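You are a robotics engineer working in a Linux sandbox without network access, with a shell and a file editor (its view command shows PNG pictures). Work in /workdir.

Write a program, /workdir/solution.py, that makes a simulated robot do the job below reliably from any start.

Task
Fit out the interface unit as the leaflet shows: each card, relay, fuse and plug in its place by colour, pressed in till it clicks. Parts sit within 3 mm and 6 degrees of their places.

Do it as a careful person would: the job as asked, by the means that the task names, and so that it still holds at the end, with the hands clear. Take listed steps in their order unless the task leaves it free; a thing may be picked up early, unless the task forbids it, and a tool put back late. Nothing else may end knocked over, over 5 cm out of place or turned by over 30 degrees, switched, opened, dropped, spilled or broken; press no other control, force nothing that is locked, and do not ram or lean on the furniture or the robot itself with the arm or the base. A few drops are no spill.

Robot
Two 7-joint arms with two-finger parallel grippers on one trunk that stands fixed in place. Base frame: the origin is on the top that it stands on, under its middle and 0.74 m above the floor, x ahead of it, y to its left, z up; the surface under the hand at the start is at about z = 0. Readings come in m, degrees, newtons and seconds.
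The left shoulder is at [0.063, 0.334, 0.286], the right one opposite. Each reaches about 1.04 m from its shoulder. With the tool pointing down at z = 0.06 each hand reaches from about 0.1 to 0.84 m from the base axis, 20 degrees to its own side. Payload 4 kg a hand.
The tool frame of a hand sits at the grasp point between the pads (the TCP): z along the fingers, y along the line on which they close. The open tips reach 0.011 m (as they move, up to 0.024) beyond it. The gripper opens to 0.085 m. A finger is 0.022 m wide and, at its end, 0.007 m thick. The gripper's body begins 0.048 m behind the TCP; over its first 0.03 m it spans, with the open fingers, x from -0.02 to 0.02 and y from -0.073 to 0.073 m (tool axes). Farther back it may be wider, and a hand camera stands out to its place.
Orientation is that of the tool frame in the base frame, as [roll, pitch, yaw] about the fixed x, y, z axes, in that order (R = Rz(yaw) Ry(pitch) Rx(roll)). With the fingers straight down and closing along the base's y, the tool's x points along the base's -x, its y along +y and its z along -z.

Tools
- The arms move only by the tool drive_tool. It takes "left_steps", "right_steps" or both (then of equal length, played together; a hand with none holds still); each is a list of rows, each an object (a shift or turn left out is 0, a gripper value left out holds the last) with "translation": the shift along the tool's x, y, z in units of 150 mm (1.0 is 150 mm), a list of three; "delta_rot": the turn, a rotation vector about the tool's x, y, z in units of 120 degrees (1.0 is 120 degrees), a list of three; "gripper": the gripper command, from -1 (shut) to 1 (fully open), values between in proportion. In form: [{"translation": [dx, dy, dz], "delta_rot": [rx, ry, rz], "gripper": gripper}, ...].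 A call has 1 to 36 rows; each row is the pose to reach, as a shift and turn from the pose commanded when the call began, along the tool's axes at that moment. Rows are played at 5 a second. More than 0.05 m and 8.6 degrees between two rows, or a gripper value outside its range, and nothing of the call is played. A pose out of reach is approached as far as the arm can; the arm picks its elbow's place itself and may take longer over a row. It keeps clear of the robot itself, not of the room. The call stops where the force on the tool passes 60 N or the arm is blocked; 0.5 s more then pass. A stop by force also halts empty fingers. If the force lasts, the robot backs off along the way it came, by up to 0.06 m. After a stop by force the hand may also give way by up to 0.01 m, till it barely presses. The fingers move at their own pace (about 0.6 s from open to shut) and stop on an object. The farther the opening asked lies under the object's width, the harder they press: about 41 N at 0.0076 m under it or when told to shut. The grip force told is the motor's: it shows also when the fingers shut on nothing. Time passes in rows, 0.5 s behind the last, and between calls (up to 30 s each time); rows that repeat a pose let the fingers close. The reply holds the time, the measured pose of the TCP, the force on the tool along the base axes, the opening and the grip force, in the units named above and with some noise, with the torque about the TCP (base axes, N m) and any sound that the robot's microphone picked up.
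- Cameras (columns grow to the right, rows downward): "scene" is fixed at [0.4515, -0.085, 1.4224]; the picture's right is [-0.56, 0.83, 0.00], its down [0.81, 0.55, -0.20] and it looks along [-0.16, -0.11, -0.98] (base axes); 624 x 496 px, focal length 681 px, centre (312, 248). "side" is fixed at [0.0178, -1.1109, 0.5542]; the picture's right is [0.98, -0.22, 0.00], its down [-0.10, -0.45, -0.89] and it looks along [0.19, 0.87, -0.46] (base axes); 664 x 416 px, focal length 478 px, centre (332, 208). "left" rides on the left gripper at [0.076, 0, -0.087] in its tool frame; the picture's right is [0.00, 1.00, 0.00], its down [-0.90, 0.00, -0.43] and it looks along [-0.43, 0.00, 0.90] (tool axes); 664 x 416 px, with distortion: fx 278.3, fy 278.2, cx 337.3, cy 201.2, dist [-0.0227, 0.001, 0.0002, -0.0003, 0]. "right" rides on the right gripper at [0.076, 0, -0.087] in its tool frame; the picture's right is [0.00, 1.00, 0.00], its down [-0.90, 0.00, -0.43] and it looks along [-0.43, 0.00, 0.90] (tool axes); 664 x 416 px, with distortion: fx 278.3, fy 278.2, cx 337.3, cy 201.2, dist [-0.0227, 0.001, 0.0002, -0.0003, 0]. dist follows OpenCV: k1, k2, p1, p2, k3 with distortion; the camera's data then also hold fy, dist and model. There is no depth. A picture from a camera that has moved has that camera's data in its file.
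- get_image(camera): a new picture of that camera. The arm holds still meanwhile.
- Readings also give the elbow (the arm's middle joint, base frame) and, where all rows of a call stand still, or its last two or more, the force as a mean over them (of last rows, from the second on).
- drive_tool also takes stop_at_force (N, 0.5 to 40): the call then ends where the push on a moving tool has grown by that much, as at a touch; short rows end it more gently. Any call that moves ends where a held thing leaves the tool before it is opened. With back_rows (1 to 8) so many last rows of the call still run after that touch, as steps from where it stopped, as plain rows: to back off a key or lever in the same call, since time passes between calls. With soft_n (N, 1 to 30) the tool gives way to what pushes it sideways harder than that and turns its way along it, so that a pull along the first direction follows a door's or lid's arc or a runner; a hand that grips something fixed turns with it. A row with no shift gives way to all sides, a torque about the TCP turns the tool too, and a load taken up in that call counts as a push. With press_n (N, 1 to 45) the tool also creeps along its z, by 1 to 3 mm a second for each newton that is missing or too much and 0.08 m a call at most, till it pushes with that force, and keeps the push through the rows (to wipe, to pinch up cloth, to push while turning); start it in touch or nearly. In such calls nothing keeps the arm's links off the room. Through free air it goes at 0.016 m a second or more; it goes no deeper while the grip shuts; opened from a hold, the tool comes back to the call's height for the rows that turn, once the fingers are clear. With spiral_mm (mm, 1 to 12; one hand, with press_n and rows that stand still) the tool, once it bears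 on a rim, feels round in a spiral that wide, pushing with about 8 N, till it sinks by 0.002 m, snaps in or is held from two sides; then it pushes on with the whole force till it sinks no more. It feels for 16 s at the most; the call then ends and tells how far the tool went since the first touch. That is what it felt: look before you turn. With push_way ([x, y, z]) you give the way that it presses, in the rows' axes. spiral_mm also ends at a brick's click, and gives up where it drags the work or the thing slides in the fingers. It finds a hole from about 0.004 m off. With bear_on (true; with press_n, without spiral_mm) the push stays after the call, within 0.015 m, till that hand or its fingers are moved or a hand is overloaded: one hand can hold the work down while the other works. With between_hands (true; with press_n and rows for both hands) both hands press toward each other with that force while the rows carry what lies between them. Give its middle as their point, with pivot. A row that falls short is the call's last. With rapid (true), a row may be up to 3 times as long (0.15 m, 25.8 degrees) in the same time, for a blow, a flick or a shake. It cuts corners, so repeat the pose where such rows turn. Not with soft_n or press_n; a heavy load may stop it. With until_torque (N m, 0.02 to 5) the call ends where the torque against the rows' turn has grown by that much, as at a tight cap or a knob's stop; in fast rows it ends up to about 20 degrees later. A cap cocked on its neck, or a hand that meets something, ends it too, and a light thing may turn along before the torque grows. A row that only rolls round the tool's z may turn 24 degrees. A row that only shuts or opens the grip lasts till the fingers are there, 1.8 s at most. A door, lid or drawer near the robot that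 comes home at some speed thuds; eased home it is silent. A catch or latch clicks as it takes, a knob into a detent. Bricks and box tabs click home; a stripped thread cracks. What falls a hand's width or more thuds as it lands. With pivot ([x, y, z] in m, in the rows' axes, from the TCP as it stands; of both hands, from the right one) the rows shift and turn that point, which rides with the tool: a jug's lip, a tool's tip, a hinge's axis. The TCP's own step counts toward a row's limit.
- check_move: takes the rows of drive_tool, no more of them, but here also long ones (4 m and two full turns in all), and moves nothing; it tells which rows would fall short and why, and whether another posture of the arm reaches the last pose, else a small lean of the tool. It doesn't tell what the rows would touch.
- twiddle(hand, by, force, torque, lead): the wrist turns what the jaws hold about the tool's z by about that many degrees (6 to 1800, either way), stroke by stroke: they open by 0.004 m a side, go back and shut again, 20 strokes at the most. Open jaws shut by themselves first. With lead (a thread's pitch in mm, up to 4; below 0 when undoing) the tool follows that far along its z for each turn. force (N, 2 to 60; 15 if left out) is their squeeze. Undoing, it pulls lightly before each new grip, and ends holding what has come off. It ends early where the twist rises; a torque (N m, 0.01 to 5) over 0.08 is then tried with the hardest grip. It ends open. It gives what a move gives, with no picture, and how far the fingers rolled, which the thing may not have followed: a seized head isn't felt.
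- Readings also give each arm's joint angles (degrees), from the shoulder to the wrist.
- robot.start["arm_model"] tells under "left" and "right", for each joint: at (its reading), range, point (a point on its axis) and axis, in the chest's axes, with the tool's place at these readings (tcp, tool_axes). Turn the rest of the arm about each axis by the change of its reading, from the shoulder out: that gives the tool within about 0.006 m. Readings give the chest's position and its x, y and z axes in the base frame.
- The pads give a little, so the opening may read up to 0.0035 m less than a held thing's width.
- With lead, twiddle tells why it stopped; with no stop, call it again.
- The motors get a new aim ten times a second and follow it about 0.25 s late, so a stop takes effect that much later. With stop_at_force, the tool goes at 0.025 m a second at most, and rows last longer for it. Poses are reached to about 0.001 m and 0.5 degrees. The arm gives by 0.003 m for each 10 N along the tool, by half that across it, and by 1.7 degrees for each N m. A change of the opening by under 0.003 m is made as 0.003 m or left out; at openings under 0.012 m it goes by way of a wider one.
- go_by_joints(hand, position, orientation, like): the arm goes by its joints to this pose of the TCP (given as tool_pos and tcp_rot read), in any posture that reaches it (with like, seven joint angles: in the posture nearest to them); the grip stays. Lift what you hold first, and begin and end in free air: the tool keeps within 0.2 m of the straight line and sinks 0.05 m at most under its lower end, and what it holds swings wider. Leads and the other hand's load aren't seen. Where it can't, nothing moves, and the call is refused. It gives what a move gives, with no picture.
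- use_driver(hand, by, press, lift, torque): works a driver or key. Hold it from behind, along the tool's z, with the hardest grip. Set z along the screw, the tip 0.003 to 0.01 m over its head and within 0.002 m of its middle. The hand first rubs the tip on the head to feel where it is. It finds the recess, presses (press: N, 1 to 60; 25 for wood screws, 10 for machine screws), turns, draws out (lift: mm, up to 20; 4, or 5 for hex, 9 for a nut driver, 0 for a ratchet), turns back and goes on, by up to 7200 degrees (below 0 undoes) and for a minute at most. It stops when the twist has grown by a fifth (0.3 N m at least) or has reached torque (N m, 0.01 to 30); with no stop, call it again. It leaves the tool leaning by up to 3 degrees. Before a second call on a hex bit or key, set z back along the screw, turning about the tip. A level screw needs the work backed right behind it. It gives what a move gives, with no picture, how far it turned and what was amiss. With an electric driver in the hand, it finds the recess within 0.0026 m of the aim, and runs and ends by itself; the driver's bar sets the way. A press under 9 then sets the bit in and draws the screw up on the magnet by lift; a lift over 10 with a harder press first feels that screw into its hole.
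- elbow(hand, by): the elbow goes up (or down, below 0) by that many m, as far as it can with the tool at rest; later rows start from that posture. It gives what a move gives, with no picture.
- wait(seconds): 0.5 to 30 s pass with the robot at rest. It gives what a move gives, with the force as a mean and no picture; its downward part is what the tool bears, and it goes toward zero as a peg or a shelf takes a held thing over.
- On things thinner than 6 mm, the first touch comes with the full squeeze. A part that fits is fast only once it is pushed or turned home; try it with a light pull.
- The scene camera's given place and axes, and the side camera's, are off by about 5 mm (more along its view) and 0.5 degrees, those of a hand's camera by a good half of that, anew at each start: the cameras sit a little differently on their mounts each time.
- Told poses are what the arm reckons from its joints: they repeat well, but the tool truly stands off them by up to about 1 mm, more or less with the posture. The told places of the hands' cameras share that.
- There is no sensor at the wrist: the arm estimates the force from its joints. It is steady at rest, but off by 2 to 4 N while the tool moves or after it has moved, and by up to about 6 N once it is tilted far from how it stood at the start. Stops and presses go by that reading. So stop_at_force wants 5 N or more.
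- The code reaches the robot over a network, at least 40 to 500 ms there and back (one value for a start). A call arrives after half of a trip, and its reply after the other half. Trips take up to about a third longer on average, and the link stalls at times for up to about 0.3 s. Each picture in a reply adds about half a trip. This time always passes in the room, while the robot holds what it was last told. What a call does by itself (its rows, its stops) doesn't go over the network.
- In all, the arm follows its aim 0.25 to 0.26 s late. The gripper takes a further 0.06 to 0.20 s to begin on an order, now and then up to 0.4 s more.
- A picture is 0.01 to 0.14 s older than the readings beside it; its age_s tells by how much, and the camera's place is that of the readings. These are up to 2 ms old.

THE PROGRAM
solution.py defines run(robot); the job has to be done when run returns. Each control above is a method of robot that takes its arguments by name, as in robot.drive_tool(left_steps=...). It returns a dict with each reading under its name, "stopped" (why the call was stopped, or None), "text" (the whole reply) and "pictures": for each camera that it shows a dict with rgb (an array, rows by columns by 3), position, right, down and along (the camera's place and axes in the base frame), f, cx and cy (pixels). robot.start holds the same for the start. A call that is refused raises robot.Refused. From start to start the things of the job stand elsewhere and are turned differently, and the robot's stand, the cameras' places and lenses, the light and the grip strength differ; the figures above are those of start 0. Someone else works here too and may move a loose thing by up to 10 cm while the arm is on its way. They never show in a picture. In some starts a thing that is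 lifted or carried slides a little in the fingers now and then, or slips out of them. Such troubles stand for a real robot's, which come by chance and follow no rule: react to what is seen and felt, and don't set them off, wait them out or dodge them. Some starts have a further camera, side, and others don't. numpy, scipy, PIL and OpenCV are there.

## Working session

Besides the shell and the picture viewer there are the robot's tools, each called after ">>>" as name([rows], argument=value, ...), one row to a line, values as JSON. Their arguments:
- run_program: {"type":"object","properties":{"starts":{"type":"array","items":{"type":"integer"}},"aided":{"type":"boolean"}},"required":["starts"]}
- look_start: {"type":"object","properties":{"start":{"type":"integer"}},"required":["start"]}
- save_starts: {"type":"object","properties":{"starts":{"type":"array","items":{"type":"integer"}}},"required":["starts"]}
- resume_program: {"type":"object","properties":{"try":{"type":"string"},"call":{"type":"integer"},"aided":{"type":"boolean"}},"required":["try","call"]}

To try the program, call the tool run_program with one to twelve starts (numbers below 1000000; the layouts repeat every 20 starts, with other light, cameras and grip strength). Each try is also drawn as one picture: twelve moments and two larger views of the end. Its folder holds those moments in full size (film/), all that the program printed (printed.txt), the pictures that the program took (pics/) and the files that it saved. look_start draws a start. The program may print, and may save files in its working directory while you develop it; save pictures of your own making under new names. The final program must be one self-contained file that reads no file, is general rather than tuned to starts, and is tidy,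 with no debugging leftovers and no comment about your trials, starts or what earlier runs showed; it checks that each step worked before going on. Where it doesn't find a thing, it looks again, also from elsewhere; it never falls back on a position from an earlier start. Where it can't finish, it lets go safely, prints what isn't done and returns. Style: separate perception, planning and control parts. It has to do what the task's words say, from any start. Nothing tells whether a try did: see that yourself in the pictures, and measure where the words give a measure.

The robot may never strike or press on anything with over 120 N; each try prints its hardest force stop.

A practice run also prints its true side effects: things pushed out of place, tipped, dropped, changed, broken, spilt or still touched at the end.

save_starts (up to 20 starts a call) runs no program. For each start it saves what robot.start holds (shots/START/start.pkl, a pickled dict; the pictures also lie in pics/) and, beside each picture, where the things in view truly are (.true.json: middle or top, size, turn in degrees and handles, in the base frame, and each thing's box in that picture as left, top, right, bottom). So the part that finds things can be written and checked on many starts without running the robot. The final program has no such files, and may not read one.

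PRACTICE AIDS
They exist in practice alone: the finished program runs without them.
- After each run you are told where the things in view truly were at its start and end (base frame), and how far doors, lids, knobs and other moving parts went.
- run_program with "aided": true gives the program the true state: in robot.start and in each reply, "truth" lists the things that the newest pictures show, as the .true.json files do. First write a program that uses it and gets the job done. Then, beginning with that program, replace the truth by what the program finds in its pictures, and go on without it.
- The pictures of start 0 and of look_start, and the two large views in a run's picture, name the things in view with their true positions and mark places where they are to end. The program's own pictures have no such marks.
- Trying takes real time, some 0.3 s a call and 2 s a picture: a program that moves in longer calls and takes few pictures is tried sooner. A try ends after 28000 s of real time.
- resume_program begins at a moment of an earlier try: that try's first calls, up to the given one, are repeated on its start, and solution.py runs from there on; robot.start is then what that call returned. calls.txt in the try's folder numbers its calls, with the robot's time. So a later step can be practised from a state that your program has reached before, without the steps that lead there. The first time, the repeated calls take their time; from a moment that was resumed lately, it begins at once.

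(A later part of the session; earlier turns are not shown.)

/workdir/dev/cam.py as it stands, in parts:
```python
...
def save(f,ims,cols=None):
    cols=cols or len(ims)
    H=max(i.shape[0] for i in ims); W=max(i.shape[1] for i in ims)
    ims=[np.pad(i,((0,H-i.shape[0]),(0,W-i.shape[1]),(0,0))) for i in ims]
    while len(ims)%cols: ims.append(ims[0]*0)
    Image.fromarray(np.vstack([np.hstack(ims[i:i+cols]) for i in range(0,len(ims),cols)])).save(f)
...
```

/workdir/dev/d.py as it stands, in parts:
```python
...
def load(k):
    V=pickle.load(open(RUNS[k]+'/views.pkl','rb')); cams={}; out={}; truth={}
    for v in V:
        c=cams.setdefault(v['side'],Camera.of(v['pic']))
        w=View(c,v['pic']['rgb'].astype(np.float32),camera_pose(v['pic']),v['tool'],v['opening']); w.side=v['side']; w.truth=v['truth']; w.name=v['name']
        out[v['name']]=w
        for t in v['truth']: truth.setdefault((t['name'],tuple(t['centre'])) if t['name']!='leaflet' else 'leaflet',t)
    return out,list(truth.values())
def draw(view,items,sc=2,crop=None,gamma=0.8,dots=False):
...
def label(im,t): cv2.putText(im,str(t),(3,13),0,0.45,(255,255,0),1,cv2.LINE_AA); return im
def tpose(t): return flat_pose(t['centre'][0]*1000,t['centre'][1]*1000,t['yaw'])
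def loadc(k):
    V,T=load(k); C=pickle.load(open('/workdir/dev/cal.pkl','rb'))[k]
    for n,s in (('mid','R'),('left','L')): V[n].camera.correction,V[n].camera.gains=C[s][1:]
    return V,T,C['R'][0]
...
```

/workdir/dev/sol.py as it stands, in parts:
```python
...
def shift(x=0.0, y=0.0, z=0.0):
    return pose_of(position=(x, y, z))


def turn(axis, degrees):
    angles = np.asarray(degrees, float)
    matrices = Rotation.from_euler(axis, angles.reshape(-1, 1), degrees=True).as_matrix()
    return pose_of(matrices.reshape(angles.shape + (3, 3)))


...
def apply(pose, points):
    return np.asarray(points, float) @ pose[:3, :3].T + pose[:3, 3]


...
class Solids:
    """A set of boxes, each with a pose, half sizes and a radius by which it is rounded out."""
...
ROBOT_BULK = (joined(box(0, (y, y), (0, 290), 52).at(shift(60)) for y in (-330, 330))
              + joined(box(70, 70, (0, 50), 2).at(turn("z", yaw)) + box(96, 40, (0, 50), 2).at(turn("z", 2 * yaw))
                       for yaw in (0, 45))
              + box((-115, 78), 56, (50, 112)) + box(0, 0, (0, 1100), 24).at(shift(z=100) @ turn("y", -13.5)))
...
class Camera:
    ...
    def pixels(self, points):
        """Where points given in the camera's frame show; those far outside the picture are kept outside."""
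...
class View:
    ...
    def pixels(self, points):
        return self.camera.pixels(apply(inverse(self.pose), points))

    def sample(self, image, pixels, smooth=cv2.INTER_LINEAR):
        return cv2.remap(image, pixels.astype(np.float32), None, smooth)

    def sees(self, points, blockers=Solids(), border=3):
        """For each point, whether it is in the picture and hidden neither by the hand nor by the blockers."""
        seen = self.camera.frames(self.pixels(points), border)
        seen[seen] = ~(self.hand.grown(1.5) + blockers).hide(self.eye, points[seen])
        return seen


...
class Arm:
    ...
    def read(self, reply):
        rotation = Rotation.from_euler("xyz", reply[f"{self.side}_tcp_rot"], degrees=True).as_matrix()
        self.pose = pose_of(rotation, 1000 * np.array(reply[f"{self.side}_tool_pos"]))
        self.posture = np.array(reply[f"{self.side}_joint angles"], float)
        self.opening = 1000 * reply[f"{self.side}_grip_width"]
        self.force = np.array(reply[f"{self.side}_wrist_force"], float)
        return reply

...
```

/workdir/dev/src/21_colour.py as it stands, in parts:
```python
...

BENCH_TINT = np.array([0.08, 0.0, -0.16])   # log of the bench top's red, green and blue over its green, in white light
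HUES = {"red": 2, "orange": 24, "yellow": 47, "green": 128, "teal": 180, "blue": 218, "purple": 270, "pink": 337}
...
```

```bash
cd /workdir && cat dev/src/30_kin.py dev/src/32_look.py dev/src/40_arm.py
```

```text
# ======================================================================================================================
# Planning: arm postures and routes
# ======================================================================================================================

ELBOW_SWINGS = np.array([0, -15, 15, -30, 30, -45, 45, -60, 60])
PARKED = np.array([0.0, -5, 0, 45, 0, 45, 0])


def zyz_angles(rotations, flip):
    """Angles of turns about z, y and z that make up the rotations; flip (1 or -1) is the sign of the middle one."""
    first = np.arctan2(flip * rotations[..., 1, 2], flip * rotations[..., 0, 2])
    middle = flip * np.arccos(np.clip(rotations[..., 2, 2], -1, 1))
    last = np.arctan2(flip * rotations[..., 2, 1], -flip * rotations[..., 2, 0])
    return np.degrees(np.stack([first, middle, last], axis=-1))


class Kinematics:
    """One arm: three joints at the shoulder, one at the elbow and three at the wrist."""

    def __init__(self, model, chest):
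        self.limits = np.array(model["range"], float)
        self.axes, self.points = np.zeros((7, 3)), np.zeros((7, 3))
        moved = np.eye(4)
        for i, reading in enumerate(model["at"]):
            back = inverse(moved) @ chest
            self.axes[i] = unit(back[:3, :3] @ model["axis"][i])
            self.points[i] = apply(back, 1000 * np.array(model["point"][i]))
            moved = moved @ self.joint_motion(i, np.array([reading]))[0]
        tool_axes = Rotation.from_matrix(np.array(model["tool_axes"]).T).as_matrix()
        self.home = inverse(moved) @ chest @ pose_of(tool_axes, 1000 * np.array(model["tcp"]))
        self.signs = np.sign(self.axes.sum(1))
        heights = np.r_[self.points[[1, 3, 5], 2], self.home[2, 3]]
        self.shoulder = np.r_[self.points[0, :2], heights[0]]
        self.upper, self.fore, self.hand = np.diff(heights)
        self.links = joined(box(0, 0, span, radius).at(shift(*self.points[joint]))
                            for joint, span, radius in ((1, (170, self.upper), 60), (3, (0, self.fore), 56)))

    def joint_motion(self, joint, angles):
        rotations = Rotation.from_rotvec(np.outer(angles, self.axes[joint]), degrees=True).as_matrix()
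        return pose_of(rotations, self.points[joint] - rotations @ self.points[joint])

    def forward(self, postures):
        """The tool's poses and the poses of the two long links, for rows of joint angles."""
        postures = np.atleast_2d(postures)
        chain = list(itertools.accumulate((self.joint_motion(i, postures[:, i]) for i in range(7)), np.matmul))
        return chain[6] @ self.home, np.stack([chain[2], chain[4]], axis=1) @ self.links.poses

    def tool(self, posture):
        return self.forward(posture)[0][0]

    def postures(self, tools):
        """Joint angles (tools x options x 7) for the elbow swings and both wrist bends, and how strained each is."""
        span = tools[:, None, :3, 3] - self.hand * tools[:, None, :3, 2] - self.shoulder
        distance, ahead = np.linalg.norm(span, axis=-1, keepdims=True), unit(span)
        along = np.clip((distance ** 2 + self.upper ** 2 - self.fore ** 2) / (2 * distance), -self.upper, self.upper)
        aside = unit(np.cross(UP, ahead))
        swing = np.radians(ELBOW_SWINGS)[:, None]
        outward = np.cross(ahead, aside) * np.cos(swing) + aside * np.sin(swing)
        upper = (ahead * along + outward * np.sqrt(self.upper ** 2 - along ** 2)) / self.upper
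        hinge = np.cross(outward, ahead)
        bend = np.degrees(np.arccos(np.clip((upper * unit(span - self.upper * upper)).sum(-1), -1, 1)))
        frames = np.stack([np.cross(hinge, upper), hinge, upper], axis=-1)
        forward, backward = zyz_angles(frames, 1), zyz_angles(frames, -1)
        shoulder = np.where(np.abs(forward[..., 2:]) <= 90, forward, backward)
        forearm = frames @ turn("y", bend)[..., :3, :3]
        wrist = np.swapaxes(forearm, -1, -2) @ tools[:, None, :3, :3] @ self.home[:3, :3].T
        angles = np.concatenate([np.concatenate([shoulder, bend[..., None], zyz_angles(wrist, flip)], axis=-1)
                                 for flip in (1, -1)], axis=1) * self.signs
        room = np.minimum(angles - self.limits[:, 0], self.limits[:, 1] - angles) - (10, 4, 10, 2, 10, 4, 8)
        room[..., 3] = np.minimum(room[..., 3], angles[..., 3] - 22)
        strain = (np.exp(-np.maximum(room, 0) / 6).sum(-1) + np.tile(np.abs(ELBOW_SWINGS), 2) / 90
                  + np.abs(angles[..., 4]) / 180)
        return angles, np.where(room.min(-1) > 0, strain, np.inf)

    def best_postures(self, tools, rise, obstacles):
        """For each pose the easiest posture at the top of a straight rise from it, and its cost (inf if none)."""
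        low, strain = self.postures(tools)
        high, strain_high = self.postures(raised(tools, rise))
        costs = np.maximum(strain, strain_high)
        costs[np.abs(high - low)[..., 3:].max(-1) > 70] = np.inf
        open_ones = np.nonzero(np.isfinite(costs))
        gaps = obstacles.gaps(self.forward(low[open_ones])[1], self.links, 50) if len(open_ones[0]) else 0
        costs[open_ones] += np.where(gaps > 10, (50 - gaps) / 40, np.inf)
        best, rows = costs.argmin(1), np.arange(len(tools))
        return high[rows, best], costs[rows, best]

    def reaching(self, posture, goal):
        """The posture near the given one that brings the tool to the goal, leaning where it has to."""
        weights = np.array([1, 1, 1, 0.7, 0.7, 0.7])
        for _ in range(8):
            tools = self.forward(posture + np.r_[np.zeros((1, 7)), np.eye(7)])[0]
            errors = np.array([twist_of(inverse(goal) @ tool) for tool in tools]) * weights
            slopes = errors[1:] - errors[0]
            step = np.linalg.solve(slopes @ slopes.T + 0.3 * np.eye(7), -slopes @ errors[0])
            posture = np.clip(posture + np.clip(step, -15, 15), self.limits[:, 0] + 3, self.limits[:, 1] - 1)
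        return posture

    def bulk(self, posture, opening):
        tools, links = self.forward(posture)
        return Solids(links[0], self.links.half, self.links.radius) + hand_bulk(opening).at(tools[0])


def plan_route(kinematics, start, goal, load, obstacles, barred=()):
    """Postures between which the joints can move evenly while the arm and its load keep clear; None if none is found."""

    def gaps(postures):
        tools, links = kinematics.forward(postures)
        return np.minimum(obstacles.gaps(tools[:, None] @ load.poses, load, 25),
                          obstacles.gaps(links, kinematics.links, 25))

    end_gaps = gaps([start, goal])
    end_points = kinematics.forward([start, goal])[0][:, :3, 3]

    def is_clear(a, b):
        if any(np.abs(np.r_[a, b] - leg).max() < 2 for leg in barred):
            return False
        postures = np.linspace(a, b, int(np.abs(a - b).max() / 2) + 3)
        away = np.linalg.norm(kinematics.forward(postures)[0][:, None, :3, 3] - end_points, axis=-1)
        return (gaps(postures) >= np.minimum(18, (end_gaps - 1.5 + 0.15 * away).min(1))).all()

    nodes = [start, goal]
    for offsets in ([], [(0, 0, 50), (0, 0, 110), (0, 0, 200)],
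                    [(x, y, z) for x, y in ((90, 0), (-70, 0), (30, 90), (30, -90)) for z in (90, 220)] + [(0, 0, 350)]):
        nodes += [kinematics.reaching(posture, shift(*offset) @ kinematics.tool(posture)) for offset in offsets
                  for posture in (start, goal, (start + goal) / 2)]
        queue, reached = [(0.0, 0.0, (0,))], set()
        while queue:
            _, length, path = heapq.heappop(queue)
            last = path[-1]
            if last in reached or (len(path) > 1 and not is_clear(nodes[path[-2]], nodes[last])):
                continue
            if last == 1:
                return [nodes[i] for i in path[1:]]
            reached.add(last)
            for i in set(range(len(nodes))) - reached:
                total = length + np.linalg.norm(nodes[i] - nodes[last]) + 10
                heapq.heappush(queue, (total + np.linalg.norm(nodes[i] - goal), total, path + (i,)))
    return None


# ======================================================================================================================
# Planning: where to look from
# ======================================================================================================================

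VIEW_DIRECTIONS = [(0, 0)] + [(azimuth, slant) for slant in (14, 28, 42) for azimuth in range(0, 360, 45)]
VIEW_POSES = np.array([turn("z", azimuth) @ turn("y", slant) @ turn("z", roll - azimuth) @ turn("x", 180)
                       for azimuth, slant in VIEW_DIRECTIONS for roll in range(0, 360, 30)])


def plan_views(arm, points, distance, obstacles, blockers, earlier=(), line=-UP):
    """Postures, best first, in which the camera sees the points along about the given line and unlike earlier views."""
    cameras = shift(*points.mean(0)) @ VIEW_POSES @ shift(z=-distance) @ turn("x", -8)
    tools = cameras @ inverse(CAMERA_MOUNT)
    postures, costs = arm.kinematics.best_postures(tools, 0, obstacles)
    bulk = hand_bulk(arm.opening)
    costs[obstacles.gaps(tools[:, None] @ bulk.poses, bulk) < 22] = np.inf
    costs += np.abs(postures - arm.posture).max(1) / 90
    costs += np.degrees(np.arccos(np.clip(VIEW_POSES[:, :3, 2] @ unit(line), -1, 1))) / 22
    own = fingers(arm.opening) + finger_links(arm.opening)
    for i in np.flatnonzero(np.isfinite(costs)):
        seen = (arm.camera.frames(arm.camera.pixels(apply(inverse(cameras[i]), points)), 15)
                & ~(own.grown(5).at(tools[i]) + blockers).hide(cameras[i, :3, 3], points))
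        costs[i] += 12 * (1 - seen.mean())
        costs[i] += sum(5 * ramp(difference(cameras[i], view.pose)[1], 100, 20) for view in earlier)
    return [(costs[i], postures[i], tools[i]) for i in np.argsort(costs)[:6] if np.isfinite(costs[i])]


# ======================================================================================================================
# Control: one arm
# ======================================================================================================================


class Setback(Exception):
    """A step did not work out; the bench has to be looked at again before the next attempt."""


class Arm:
    """One arm with its hand and camera, driven in this program's units."""

    def __init__(self, robot, side):
        self.robot, self.side = robot, side
        start = robot.start
        chest = pose_of(np.array(start["chest axes"], float).T, 1000 * np.array(start["chest position"]))
        self.kinematics = Kinematics(start["arm_model"][side], chest)
        self.camera = Camera.of(start["pictures"][side])
        self.read(start)

    def read(self, reply):
        rotation = Rotation.from_euler("xyz", reply[f"{self.side}_tcp_rot"], degrees=True).as_matrix()
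        self.pose = pose_of(rotation, 1000 * np.array(reply[f"{self.side}_tool_pos"]))
        self.posture = np.array(reply[f"{self.side}_joint angles"], float)
        self.opening = 1000 * reply[f"{self.side}_grip_width"]
        self.force = np.array(reply[f"{self.side}_wrist_force"], float)
        return reply

    def drive(self, rows, **options):
        return self.read(self.robot.drive_tool(**{f"{self.side}_steps": rows}, **options))

    def view_of(self, picture):
        return View(self.camera, picture["rgb"].astype(np.float32), camera_pose(picture), self.pose, self.opening)

    def picture(self):
        return self.view_of(self.robot.get_image(camera=self.side)["pictures"][self.side])

    def swing(self, posture):
        """Moves the joints evenly to a posture. Tells whether the robot took the order."""
        legs = int(np.abs(posture - self.posture)[:6].max() / 50) + 1
        for step in np.linspace(self.posture, posture, legs + 1)[1:]:
            pose = self.kinematics.tool(step)
            angles = Rotation.from_matrix(pose[:3, :3]).as_euler("xyz", degrees=True)
            try:
                reply = self.read(self.robot.go_by_joints(hand=self.side, position=(pose[:3, 3] / 1000).tolist(),
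                                                          orientation=angles.tolist(), like=step.tolist()))
            except self.robot.Refused:
                return False
            if reply["stopped"]:
                raise Setback(f"the {self.side} arm was stopped on its way: {reply['stopped']}")
        return True

    def rows_to(self, pose, stride):
        step = twist_of(inverse(self.pose) @ pose)
        count = int(max(np.linalg.norm(step[:3]) / stride, np.linalg.norm(step[3:]) / 4)) + 1
        return [{"translation": (step[:3] * share / 150).tolist(), "delta_rot": (step[3:] * share / 120).tolist()}
                for share in np.linspace(0, 1, min(count, 36) + 1)[1:]]

    def move(self, pose, stride=20.0, **options):
        """Moves the tool along a straight line. Tells whether it arrived."""
        reply = self.drive(self.rows_to(pose, stride), **options)
        distance, angle = difference(self.pose, pose)
        return not reply["stopped"] and distance < 2.5 and angle < 1.5

    def open_to(self, opening):
        self.drive([{"gripper": float(np.clip(2 * opening / FULL_OPENING - 1, -1, 1))}])

    def bulk(self):
        return self.kinematics.bulk(self.posture, self.opening)
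```

```bash
cd /workdir && cat dev/d.py dev/collect.py dev/build.py; cat dev/t.py
```

```text
import sys,pickle,glob,numpy as np,cv2,time
sys.path.insert(0,'/workdir/dev')
import subprocess; subprocess.run([sys.executable,'/workdir/dev/build.py'],stdout=subprocess.DEVNULL)
from sol import *
import sol
from cam import save
np.set_printoptions(suppress=True,linewidth=200,precision=2)
RUNS={}
for f in ['runs/009_start0']+sorted(glob.glob('/workdir/runs/010_*'))+sorted(glob.glob('/workdir/runs/011_*')):
    s=int(f.split('start')[-1])
    if s not in (25,26,30): RUNS[s%20]=f if f[0]=='/' else '/workdir/'+f
def load(k):
    V=pickle.load(open(RUNS[k]+'/views.pkl','rb')); cams={}; out={}; truth={}
    for v in V:
        c=cams.setdefault(v['side'],Camera.of(v['pic']))
        w=View(c,v['pic']['rgb'].astype(np.float32),camera_pose(v['pic']),v['tool'],v['opening']); w.side=v['side']; w.truth=v['truth']; w.name=v['name']
        out[v['name']]=w
        for t in v['truth']: truth.setdefault((t['name'],tuple(t['centre'])) if t['name']!='leaflet' else 'leaflet',t)
    return out,list(truth.values())
def draw(view,items,sc=2,crop=None,gamma=0.8,dots=False):
    im=cv2.resize((255*(np.clip(view.image,0,255)/255)**gamma).astype(np.uint8),None,fx=sc,fy=sc,interpolation=cv2.INTER_CUBIC)
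    allp=[]
    for shape,pose,*col in items:
        col=col[0] if col else (255,0,0)
        E=apply(pose,shape.edges.reshape(-1,3)).reshape(-1,2,3)
        P=np.concatenate([np.linspace(a,b,int(np.linalg.norm(view.pixels(a)-view.pixels(b)).clip(0,600)*sc/5)+2) for a,b in E])
        P=P[view.sees(P,shape.solids.at(pose))]
        uv=(view.pixels(P)+0.5)*sc-0.5; allp.append(uv)
        for p in uv: cv2.circle(im,(int(p[0]*16),int(p[1]*16)),9,col,-1,cv2.LINE_AA,4)
    if crop:
        uv=np.concatenate(allp)
        if len(uv):
            c=(uv.min(0)+uv.max(0))/2; x0=int(np.clip(c[0]-crop/2,0,im.shape[1]-crop)); y0=int(np.clip(c[1]-crop/2,0,im.shape[0]-crop)); im=im[y0:y0+crop,x0:x0+crop]
        else: im=im[:crop,:crop]
    return np.ascontiguousarray(im)
def label(im,t): cv2.putText(im,str(t),(3,13),0,0.45,(255,255,0),1,cv2.LINE_AA); return im
def tpose(t): return flat_pose(t['centre'][0]*1000,t['centre'][1]*1000,t['yaw'])
def loadc(k):
    V,T=load(k); C=pickle.load(open('/workdir/dev/cal.pkl','rb'))[k]
    for n,s in (('mid','R'),('left','L')): V[n].camera.correction,V[n].camera.gains=C[s][1:]
    return V,T,C['R'][0]
def yawpose(t,z=0): return shift(z=z)@tpose(t)
import pickle, time
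def truth_things(reply):
    return reply.get('truth') or []
def travel(arm, posture, obstacles):
    barred=[]
    for k in range(4):
        t=time.process_time()
        route=plan_route(arm.kinematics, arm.posture, posture, hand_bulk(arm.opening), obstacles, barred)
        if route is None: print('no route'); return False
        for step in route:
            a=arm.posture
            if not arm.swing(step):
                print('refused',LAST[-1],np.round(arm.posture),np.round(step)); barred.append(np.r_[arm.posture,step]); break
            if np.abs(arm.posture-step).max()>12: print('posture off',np.round(arm.posture-step,1))
        else: return True
    return False
LAST=[]
def run(robot):
    go=robot.go_by_joints
    def g(**k):
        try: return go(**k)
        except robot.Refused as e: LAST.append(str(e)); raise
    robot.go_by_joints=g
    import sys
    sys.path.insert(0,'/workdir/dev')
    arms={s:Arm(robot,s) for s in ('left','right')}
    red=[t for t in robot.start['truth'] if t['name']=='leaflet'][0]['centre']
    T=min(ALL_TRUTH,key=lambda T:min(np.abs(np.array(t['centre'])-red).sum() for t in T['things'] if t['name']=='leaflet'))
    uy=T['unit_y']
    solids=ROBOT_BULK+box((-100,900),3000,(-100,0))+box((-500,1000),(max(435,uy+600),2000),(-100,1500))+box((700,900),3000,(0,300))
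    unit_pose=flat_pose(320,uy,-90)
    things=UNIT_BULK.at(unit_pose).grown(10)
    loose=[]
    for t in T['things']:
        pose=flat_pose(t['centre'][0]*1000,t['centre'][1]*1000,t['yaw'])
        if t['name']=='leaflet':
            things+=box(420,(-97,97),(0,10)).at(pose)+box(420,(0,120),(0,325)).at(pose@shift(0,-97)@turn('x',-36)); leaf=pose
        elif t['name']=='relay holder': things+=box(190,120,(0,52)).at(pose); holder=pose
        elif t['name']=='red plug-in card': things+=box(200,120,(0,128)).at(pose); rack=pose
        elif t['tilt']>45: loose.append(np.array(t['centre'])*1000)
    out=[]
    def look(side,points,dist,name,earlier=(),line=-UP):
        arm=arms[side]; other=arms['left' if side=='right' else 'right']
        parked=np.r_[PARKED[:4],other.posture[4],PARKED[5],other.posture[6]]
        if np.abs(other.posture-parked).max()>8: travel(other,parked,solids+things+arm.bulk())
        obs=solids+things+other.bulk()
        t=time.process_time()
        plans=plan_views(arm,points,dist,obs,ROBOT_BULK+things[:0],earlier,line)
        for cost,posture,tool in plans:
            if travel(arm,arm.kinematics.reaching(posture,tool),obs): break
        else: print('NO VIEW',name); return None
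        r=robot.get_image(camera=side); pic=r['pictures'][side]
        out.append(dict(name=name,side=side,pic=pic,tool=arm.pose,opening=arm.opening,truth=r.get('truth')))
        return arm.view_of(pic)
    def grid(x,y,w,l,z=0): return np.array([(x+a*w/2,y+b*l/2,z) for a in np.linspace(-1,1,5) for b in np.linspace(-1,1,5)])
    look('right',grid(310,0,300,760),440,'mid')
    look('right',grid(300,uy-330,480,400),440,'right')
    look('right',grid(130,uy-200,200,400),420,'near')
    vs=[]
    for i in range(3): vs.append(look('right',grid(320,uy-40,140,240,30),250,'calR%d'%i,[v for v in vs if v]))
    if 'holder' in dir(): look('right',grid(*holder[:2,3],140,140,30),220,'holder')
    for i,p in enumerate(loose): look('right',grid(p[0],p[1],40,40,10),200,'part%d'%i)
    look('right',apply(leaf@shift(0,-97)@turn('x',-36),np.array([(x,0,z) for x in (100,150,200) for z in (20,70,120)])),230,'leaf',line=(leaf@turn('x',-36))[:3,1])
    look('left',grid(280,uy+270,400,360,80),380,'left')
    look('left',grid(*rack[:2,3],160,160,106),230,'rack')
    vs=[]
    for i in range(3): vs.append(look('left',grid(320,uy+20,140,280,50),260,'calL%d'%i,[v for v in vs if v]))
    pickle.dump(out,open('views.pkl','wb'))
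import sys,glob
src=''.join(open(f).read() for f in sorted(glob.glob('/workdir/dev/src/*.py'))).rstrip('\n')+'\n'
open('/workdir/dev/sol.py','w').write(src)
if len(sys.argv)>1:
    for f in sys.argv[1:]:
        if f!='final': src+='\n\n'+open(f).read()
    open('/workdir/solution.py','w').write(src)
print(len(src.splitlines()),'lines')
from d import *
ims=[]
for k in (0,1,2,4,7,8,12,17):
    V,T,U=loadc(k)
    lf=tpose([t for t in T if t['name']=='leaflet'][0])
    S=Shape([(box(0,0,0),None)],[outline([(-210,0,0),(210,0,0),(210,0,297),(-210,0,297)])])
    face=lf@shift(0,-96.5)@turn('x',-27)
    vs=[V[n] for n in ('mid','right','near','left','calL0','calL1','calR0','calR1','calR2','leaf') if n in V]
    f=fit_edges(vs,S,face,face,(3,3,3,3,0,0),reaches=(8,6,4,3,2))
    print(k,twist_of(inverse(lf)@f.pose),f.support)
    if k in (0,1,7): ims+=[draw(V[n],[(S,f.pose)],0.8) for n in ('mid','right','leaf')]
save('/workdir/view/a.png',ims,3)
```

```bash
cd /workdir && cat dev/cam.py | head -40; cat > dev/t.py <<'EOF'
from d import *
V,T,U=loadc(2)
print(list(V))
for t in T: print({k:v for k,v in t.items() if k not in('box',)})
ims=[label(draw(V[n],[],1),n) for n in ('mid','right','near','holder','leaf','left','rack','part0','calR0')]
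save('/workdir/view/a.png',ims,3)
EOF
python3 dev/t.py
```

```text
import numpy as np, cv2, pickle
from PIL import Image
class Cam:
    def __init__(s, pic):
        s.rgb=pic['rgb']; s.p=np.array(pic['position'],float)
        M=np.array([pic['right'],pic['down'],pic['along']],float).T
        u,_,v=np.linalg.svd(M); s.R=u@v
        s.fx=pic['f']; s.fy=pic.get('fy',pic['f']); s.cx=pic['cx']; s.cy=pic['cy']; s.d=np.array(pic.get('dist',[0]*5),float)
    def proj(s,P):
        c=(np.asarray(P,float)-s.p)@s.R
        x=c[...,0]/c[...,2]; y=c[...,1]/c[...,2]; r2=x*x+y*y
        k1,k2,p1,p2,k3=s.d; g=1+r2*(k1+r2*(k2+r2*k3))
        return np.stack([s.fx*(x*g+2*p1*x*y+p2*(r2+2*x*x))+s.cx, s.fy*(y*g+p1*(r2+2*y*y)+2*p2*x*y)+s.cy],-1)
    def ray(s,uv):
        uv=np.asarray(uv,float).reshape(-1,1,2)
        n=cv2.undistortPoints(uv,np.array([[s.fx,0,s.cx],[0,s.fy,s.cy],[0,0,1]]),s.d).reshape(-1,2)
        return np.c_[n,np.ones(len(n))]@s.R.T
    def onz(s,uv,z):
        d=s.ray(uv); return s.p+d*((z-s.p[2])/d[:,2])[:,None]
def ortho(cam,o,ex,ey,xr,yr,res,grid=10,gain=1.0,off=0.5):
    xs=np.arange(xr[0],xr[1],res); ys=np.arange(yr[0],yr[1],res)
    X,Y=np.meshgrid(xs,ys)
    P=np.asarray(o)+X[...,None]*np.asarray(ex)/1000+Y[...,None]*np.asarray(ey)/1000
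    uv=(cam.proj(P)-off).astype(np.float32)
    im=cv2.remap(cam.rgb,uv[...,0],uv[...,1],cv2.INTER_CUBIC)
    im=(255*(im/255.)**(1/gain)).astype(np.uint8)
    if grid:
        ov=im.copy()
        for x in np.arange(np.ceil(xr[0]/grid)*grid,xr[1],grid):
            c=int(round((x-xr[0])/res)); cv2.line(ov,(c,0),(c,im.shape[0]),(0,255,255),1)
        for y in np.arange(np.ceil(yr[0]/grid)*grid,yr[1],grid):
            c=int(round((y-yr[0])/res)); cv2.line(ov,(0,c),(im.shape[1],c),(0,255,255),1)
        im=cv2.addWeighted(im,0.75,ov,0.25,0)
        k=max(1,int(np.ceil(32*res/grid)))
        for x in np.arange(np.ceil(xr[0]/grid/k)*grid*k,xr[1],grid*k):
            cv2.putText(im,'%g'%x,(int(round((x-xr[0])/res))-8,10),0,0.38,(255,255,0),1)
        for y in np.arange(np.ceil(yr[0]/grid/k)*grid*k,yr[1],grid*k):
            cv2.putText(im,'%g'%y,(0,int(round((y-yr[0])/res))+4),0,0.38,(255,255,0),1)
    return im
def L(f): return pickle.load(open(f,'rb'))
['mid', 'right', 'near', 'calR0', 'calR1', 'calR2', 'holder', 'part0', 'part1', 'part2', 'part3', 'leaf', 'left', 'rack', 'calL0', 'calL1', 'calL2']
{'name': 'red plug-in card', 'centre': [0.258, 0.354, 0.067], 'size': [0.024, 0.12, 0.121], 'yaw': -96.0, 'tilt': 2, 'foot_top_z': [0.006, 0.127]}
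{'name': 'white plug-in card', 'centre': [0.25, 0.275, 0.067], 'size': [0.024, 0.12, 0.121], 'yaw': -96.0, 'tilt': 2, 'foot_top_z': [0.006, 0.127]}
{'name': 'yellow plug-in card', 'centre': [0.267, 0.434, 0.067], 'size': [0.024, 0.12, 0.121], 'yaw': -96.0, 'tilt': 2, 'foot_top_z': [0.006, 0.127]}
{'name': 'green plug-in card', 'centre': [0.254, 0.314, 0.067], 'size': [0.024, 0.12, 0.121], 'yaw': -96.0, 'tilt': 2, 'foot_top_z': [0.006, 0.127]}
{'name': 'blue plug-in card', 'centre': [0.262, 0.394, 0.067], 'size': [0.024, 0.12, 0.121], 'yaw': -96.0, 'tilt': 2, 'foot_top_z': [0.006, 0.127]}
{'name': 'orange relay', 'centre': [0.332, -0.299, 0.03], 'size': [0.021, 0.028, 0.044], 'yaw': -90.0, 'tilt': 0, 'foot_top_z': [0.008, 0.052]}
{'name': 'purple relay', 'centre': [0.332, -0.207, 0.03], 'size': [0.021, 0.028, 0.044], 'yaw': -90.0, 'tilt': 0, 'foot_top_z': [0.008, 0.052]}
{'name': 'purple relay', 'centre': [0.332, -0.253, 0.03], 'size': [0.021, 0.028, 0.044], 'yaw': -90.0, 'tilt': 0, 'foot_top_z': [0.008, 0.052]}
{'name': 'orange relay', 'centre': [0.428, -0.26, 0.011], 'size': [0.021, 0.028, 0.044], 'yaw': 60.0, 'tilt': 90, 'foot_top_z': [0.0, 0.021]}
{'name': 'pink fuse', 'centre': [0.205, -0.428, 0.005], 'size': [0.011, 0.03, 0.032], 'yaw': 40.0, 'tilt': 87, 'foot_top_z': [-0.002, 0.011]}
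{'name': 'teal fuse', 'centre': [0.203, -0.238, 0.005], 'size': [0.011, 0.03, 0.032], 'yaw': 1.0, 'tilt': 87, 'foot_top_z': [-0.002, 0.011]}
{'name': 'green terminal plug', 'centre': [0.268, -0.207, 0.022], 'size': [0.015, 0.027, 0.029], 'yaw': -90.0, 'tilt': 0, 'foot_top_z': [0.007, 0.036]}
{'name': 'green terminal plug', 'centre': [0.14, -0.247, 0.008], 'size': [0.015, 0.027, 0.029], 'yaw': 10.0, 'tilt': 90, 'foot_top_z': [0.0, 0.015]}
{'name': 'leaflet', 'centre': [0.569, -0.119, 0.133], 'size': [0.42, 0.193, 0.265], 'yaw': -90.0, 'tilt': 0, 'foot_top_z': [0.0, 0.265]}
{'name': 'relay holder', 'centre': [0.3, -0.276, 0.008], 'size': [0.19, 0.12, 0.016], 'yaw': -90.0, 'tilt': 0, 'foot_top_z': [0.0, 0.016]}
{'name': 'card holder', 'centre': [0.258, 0.356, 0.02], 'size': [0.2, 0.12, 0.04], 'yaw': -96.0, 'tilt': 0, 'foot_top_z': [0.0, 0.04]}
```

View /workdir/view/a.png

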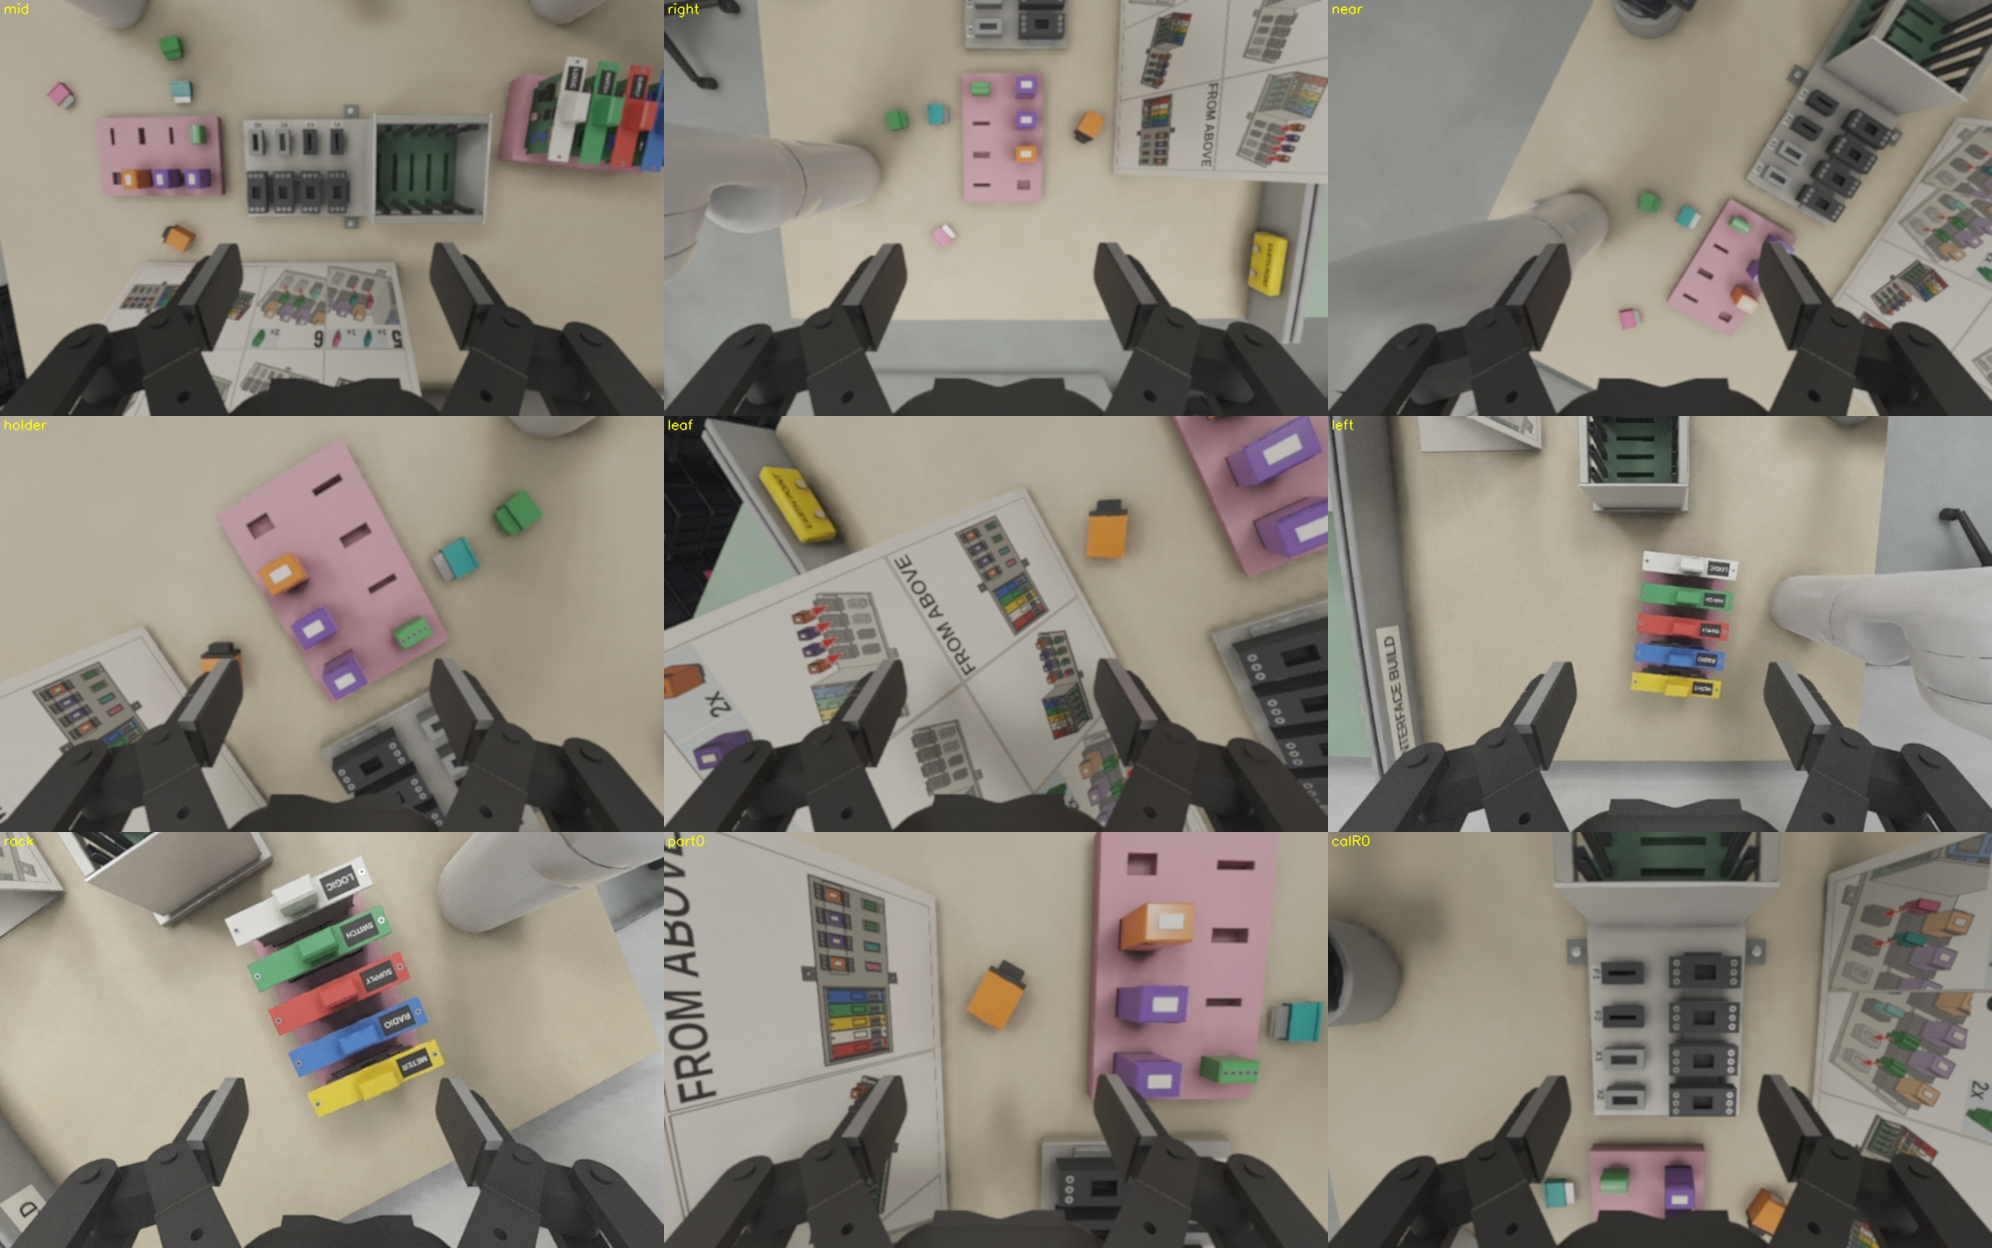

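```bash
cd /workdir && cat > dev/t.py <<'EOF'
from d import *
import collections
S=collections.defaultdict(list)
for k in range(20):
    V,T,U=loadc(k)
    def add(name,pts,views,block=Solids()):
        for n in views:
            if n not in V: continue
            v=V[n]; ok=v.sees(pts,block+ROBOT_BULK,8)
            if ok.all():
                px=v.pixels(pts)[None]
                h,s,b=[v.sample(c,px,cv2.INTER_NEAREST)[0] for c in v.colours]
                hh=np.degrees(np.angle(np.exp(1j*np.radians(h)).mean()))%360
                S[name].append((hh,np.median(s),np.median(b),k,n))
    for t in T:
        p=tpose(t)
        if 'plug-in' in t['name']:
            add('card '+t['name'].split()[0],apply(p,[(x,y,106.5) for x in (-4,4) for y in (32,40)]),['left','rack'])
        elif t['name']=='relay holder':
            add('holder',apply(p,[(x,-5,16) for x in (-92,-46,0,46,92)]),['mid','right','holder'])
        elif t['name']=='leaflet':
            f=p@shift(0,-96.5)@turn('x',-29.5)
            add('paper',apply(f,[(x,0,22) for x in (60,100,150,190)]),['mid','right','leaf'])
        elif t['name']=='card holder': pass
        else:
            c=np.array(t['centre'])*1000
            if t['tilt']>45:
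                add('lying '+t['name'],np.array([(c[0],c[1],t['foot_top_z'][1]*1000)]),[n for n in V if n.startswith('part') or n in('right','near','mid')])
            else:
                add('standing '+t['name'],apply(p,[(0,y,t['foot_top_z'][1]*1000) for y in (-11,11)]),['holder'])
    add('base',apply(U,[(x,-5,10) for x in (20,60,100,140)]),['calR0','calR1','mid'])
    add('socket',apply(U,[(x,50,32) for x in (20,60,100,140)]),['calR0','calR1','mid'])
    add('bench',apply(U,[(x,-110,0) for x in (60,100,140)]),['calR0','calR1','mid','near','calL0'])
for n,r in sorted(S.items()):
    a=np.array([x[:3] for x in r]); m=np.degrees(np.angle(np.exp(1j*np.radians(a[:,0])).mean()))%360
    a[:,0]=(a[:,0]-m+180)%360-180+m
    print('%-28s n=%3d'%(n,len(a)),*[np.percentile(a[:,i],[2,10,50,90,98]) for i in range(3)])
EOF
python3 dev/t.py
```

```text
base                         n= 60 [33.89 34.85 37.11 40.75 42.33] [0.06 0.07 0.08 0.1  0.11] [0.7  0.76 0.87 1.01 1.1 ]
bench                        n= 72 [37.67 37.93 38.84 40.18 40.93] [0.17 0.19 0.2  0.22 0.22] [0.93 0.98 1.03 1.08 1.1 ]
card blue                    n= 40 [214.   216.17 217.3  218.88 219.73] [0.55 0.58 0.6  0.63 0.64] [0.87 0.89 0.96 0.99 1.02]
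card green                   n= 39 [128.7  130.18 131.96 133.57 134.28] [0.37 0.38 0.42 0.47 0.49] [0.77 0.81 0.86 0.89 0.91]
card red                     n= 40 [3.33 3.62 4.13 5.03 5.72] [0.58 0.62 0.65 0.68 0.68] [1.   1.   1.06 1.1  1.11]
card white                   n= 39 [28.82 30.59 35.08 38.92 40.02] [0.04 0.04 0.07 0.08 0.09] [1.13 1.15 1.21 1.27 1.28]
card yellow                  n= 39 [46.36 47.54 48.78 49.55 50.33] [0.72 0.74 0.75 0.77 0.78] [1.05 1.09 1.15 1.2  1.25]
holder                       n= 56 [344.98 345.9  348.   351.28 354.24] [0.22 0.23 0.25 0.28 0.29] [0.94 0.96 1.01 1.06 1.08]
lying green terminal plug    n= 97 [120.38 121.54 125.23 127.4  128.  ] [0.31 0.33 0.43 0.49 0.51] [0.68 0.75 0.92 0.99 1.04]
lying orange relay           n=122 [22.5  24.7  28.41 31.84 37.04] [0.22 0.39 0.73 0.77 0.78] [0.94 1.01 1.11 1.21 1.26]
lying pink fuse              n= 82 [336.28 337.12 338.8  342.65 350.82] [0.13 0.21 0.42 0.46 0.48] [0.98 1.05 1.12 1.21 1.29]
lying purple relay           n= 67 [266.73 267.48 269.56 275.15 295.66] [0.07 0.22 0.45 0.49 0.5 ] [0.66 0.76 0.86 0.98 1.08]
lying teal fuse              n= 45 [162.39 175.35 177.8  178.66 184.15] [0.1  0.13 0.61 0.68 0.68] [0.48 0.72 0.85 1.13 1.15]
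paper                        n= 39 [26.64 31.   33.79 35.84 36.29] [0.09 0.1  0.12 0.13 0.14] [0.84 0.89 0.95 1.   1.07]
socket                       n= 60 [238.67 251.83 303.51 367.77 379.18] [0.02 0.02 0.03 0.04 0.05] [0.35 0.35 0.42 0.47 0.49]
standing green terminal plug n= 21 [ 88.89  95.99 107.98 115.88 122.07] [0.11 0.11 0.15 0.24 0.26] [0.58 0.63 0.82 0.94 1.01]
standing orange relay        n= 10 [25.04 25.94 27.51 28.78 29.23] [0.66 0.67 0.71 0.73 0.75] [0.95 1.03 1.1  1.12 1.13]
standing pink fuse           n=  2 [337.34 337.63 339.08 340.53 340.82] [0.36 0.37 0.42 0.48 0.49] [1.   1.   1.01 1.01 1.02]
standing purple relay        n= 27 [266.1  266.63 269.21 270.17 275.51] [0.4  0.45 0.48 0.5  0.5 ] [0.67 0.71 0.8  0.82 0.83]
standing teal fuse           n= 12 [176.11 176.65 177.24 178.86 179.2 ] [0.54 0.64 0.67 0.7  0.71] [0.75 0.77 0.79 0.84 0.87]
```

```bash
cd /workdir && python3 - <<'EOF'
import pickle,numpy as np,re
C=pickle.load(open('dev/cal.pkl','rb'))
old=np.array([0.08,0,-0.16]); new=np.array([0.05,0,-0.11])
for k in C:
    for s in 'RL':
        u,c,g=C[k][s]; C[k][s]=(u,c,g*np.exp(new-old))
pickle.dump(C,open('dev/cal.pkl','wb'))
s=open('dev/src/21_colour.py').read().replace('[0.08, 0.0, -0.16]','[0.05, 0.0, -0.11]'); open('dev/src/21_colour.py','w').write(s)
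EOF
python3 dev/t.py
cat > dev/t2.py <<'EOF'
from d import *
ims=[]
for k,n in ((2,'leaf'),(8,'leaf'),(2,'right'),(1,'mid'),(7,'right'),(12,'mid')):
    V,T,U=loadc(k)
    lf=tpose([t for t in T if t['name']=='leaflet'][0])
    face=lf@shift(0,-96.5)@turn('x',-29.5)
    X,Z=np.meshgrid(np.arange(-230,230,0.7),np.arange(320,-20,-0.7))
    P=apply(face,np.stack([X,0*X,Z],-1))
    v=V[n]; im=v.sample(v.image,v.pixels(P),cv2.INTER_CUBIC).clip(0,255).astype(np.uint8)
    ims.append(label(np.ascontiguousarray(im),(k,n)))
save('/workdir/view/a.png',ims,3)
EOF
python3 dev/t2.py; ls runs/004_start2 runs/005_start2 runs/006_start2 runs/007_start2
```

```text
base                         n= 60 [-137.22 -118.41   38.67  179.59  201.03] [0.   0.01 0.01 0.03 0.04] [0.71 0.76 0.87 1.01 1.12]
bench                        n= 72 [39.21 39.74 41.   42.95 44.3 ] [0.1  0.12 0.13 0.15 0.16] [0.93 0.98 1.03 1.08 1.1 ]
card blue                    n= 40 [215.43 217.37 218.39 219.82 220.59] [0.58 0.61 0.63 0.66 0.67] [0.95 0.96 1.03 1.07 1.1 ]
card green                   n= 39 [136.14 136.62 138.32 139.67 140.37] [0.39 0.4  0.44 0.49 0.51] [0.79 0.84 0.88 0.91 0.94]
card red                     n= 40 [1.52 2.11 2.57 3.63 3.98] [0.55 0.59 0.62 0.65 0.65] [0.99 1.   1.06 1.09 1.11]
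card white                   n= 39 [204.82 211.66 232.85 383.85 407.25] [0.   0.01 0.01 0.03 0.04] [1.14 1.16 1.22 1.28 1.31]
card yellow                  n= 39 [48.06 49.27 50.61 51.43 52.29] [0.7  0.71 0.73 0.75 0.77] [1.05 1.08 1.15 1.2  1.24]
holder                       n= 56 [332.14 333.46 335.64 338.63 340.83] [0.2  0.21 0.23 0.26 0.26] [0.94 0.96 1.01 1.06 1.08]
lying green terminal plug    n= 97 [128.81 130.1  131.27 133.19 134.41] [0.33 0.35 0.45 0.5  0.52] [0.7  0.77 0.95 1.02 1.07]
lying orange relay           n=122 [17.45 23.92 28.85 32.62 38.17] [0.15 0.34 0.7  0.75 0.77] [0.94 1.01 1.11 1.21 1.26]
lying pink fuse              n= 82 [317.84 327.73 331.13 333.5  334.58] [0.1  0.19 0.4  0.44 0.46] [0.98 1.05 1.12 1.21 1.29]
lying purple relay           n= 67 [257.29 259.36 262.83 265.6  266.7 ] [0.11 0.26 0.47 0.51 0.53] [0.72 0.83 0.93 1.06 1.17]
lying teal fuse              n= 45 [180.69 181.61 182.81 187.6  197.34] [0.14 0.19 0.63 0.7  0.7 ] [0.51 0.76 0.89 1.19 1.25]
paper                        n= 39 [-34.    11.19  29.06  34.9   36.67] [0.02 0.03 0.05 0.05 0.06] [0.84 0.89 0.95 1.   1.07]
socket                       n= 60 [222.68 226.44 231.31 244.75 251.2 ] [0.04 0.05 0.07 0.1  0.12] [0.37 0.38 0.45 0.5  0.51]
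standing green terminal plug n= 21 [123.76 130.32 135.87 146.43 149.38] [0.09 0.1  0.14 0.23 0.27] [0.59 0.65 0.84 0.97 1.04]
standing orange relay        n= 10 [25.34 26.23 27.9  29.39 29.86] [0.63 0.64 0.69 0.71 0.73] [0.95 1.03 1.1  1.12 1.13]
standing pink fuse           n=  2 [327.96 328.55 331.51 334.47 335.06] [0.34 0.35 0.41 0.46 0.47] [1.   1.   1.01 1.01 1.02]
standing purple relay        n= 27 [261.3  261.74 263.75 264.64 268.18] [0.43 0.48 0.51 0.52 0.52] [0.73 0.77 0.87 0.89 0.9 ]
standing teal fuse           n= 12 [180.54 181.21 182.15 183.24 183.47] [0.56 0.66 0.69 0.71 0.72] [0.8  0.82 0.83 0.89 0.92]
runs/004_start2:
cage.pkl
calls.txt
cards.pkl
film
film.png
fuse.pkl
hold.pkl
leaf0.pkl
leaf1.pkl
leaf2.pkl
leaf3.pkl
pics
printed.txt
relay.pkl
sock0.pkl
sock1.pkl
solution.py

runs/005_start2:
calls.txt
f0.pkl
f1.pkl
f2.pkl
f3.pkl
film
film.png
g0.pkl
g1.pkl
g2.pkl
g3.pkl
g4.pkl
g5.pkl
pics
printed.txt
solution.py
u0.pkl
u1.pkl
u10.pkl
u11.pkl
u12.pkl
u2.pkl
u3.pkl
u4.pkl
u5.pkl
u6.pkl
u7.pkl
u8.pkl
u9.pkl

runs/006_start2:
c0.pkl
c1.pkl
c2.pkl
c3.pkl
calls.txt
cv0.pkl
cv1.pkl
cv2.pkl
cv3.pkl
film
film.png
p0.pkl
p1.pkl
p2.pkl
pics
printed.txt
pv0.pkl
pv1.pkl
pv2.pkl
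pv3.pkl
r0.pkl
r1.pkl
r2.pkl
rv0.pkl
rv1.pkl
rv2.pkl
rv3.pkl
solution.py

runs/007_start2:
c0a.pkl
c0b.pkl
c0c.pkl
c0d.pkl
c0e.pkl
c0f.pkl
c1a.pkl
c1b.pkl
c1c.pkl
c1d.pkl
c1e.pkl
c1f.pkl
calls.txt
film
film.png
l0.pkl
l1.pkl
l2.pkl
l3.pkl
l4.pkl
l5.pkl
pics
printed.txt
r0.pkl
r1.pkl
r2.pkl
solution.py
```

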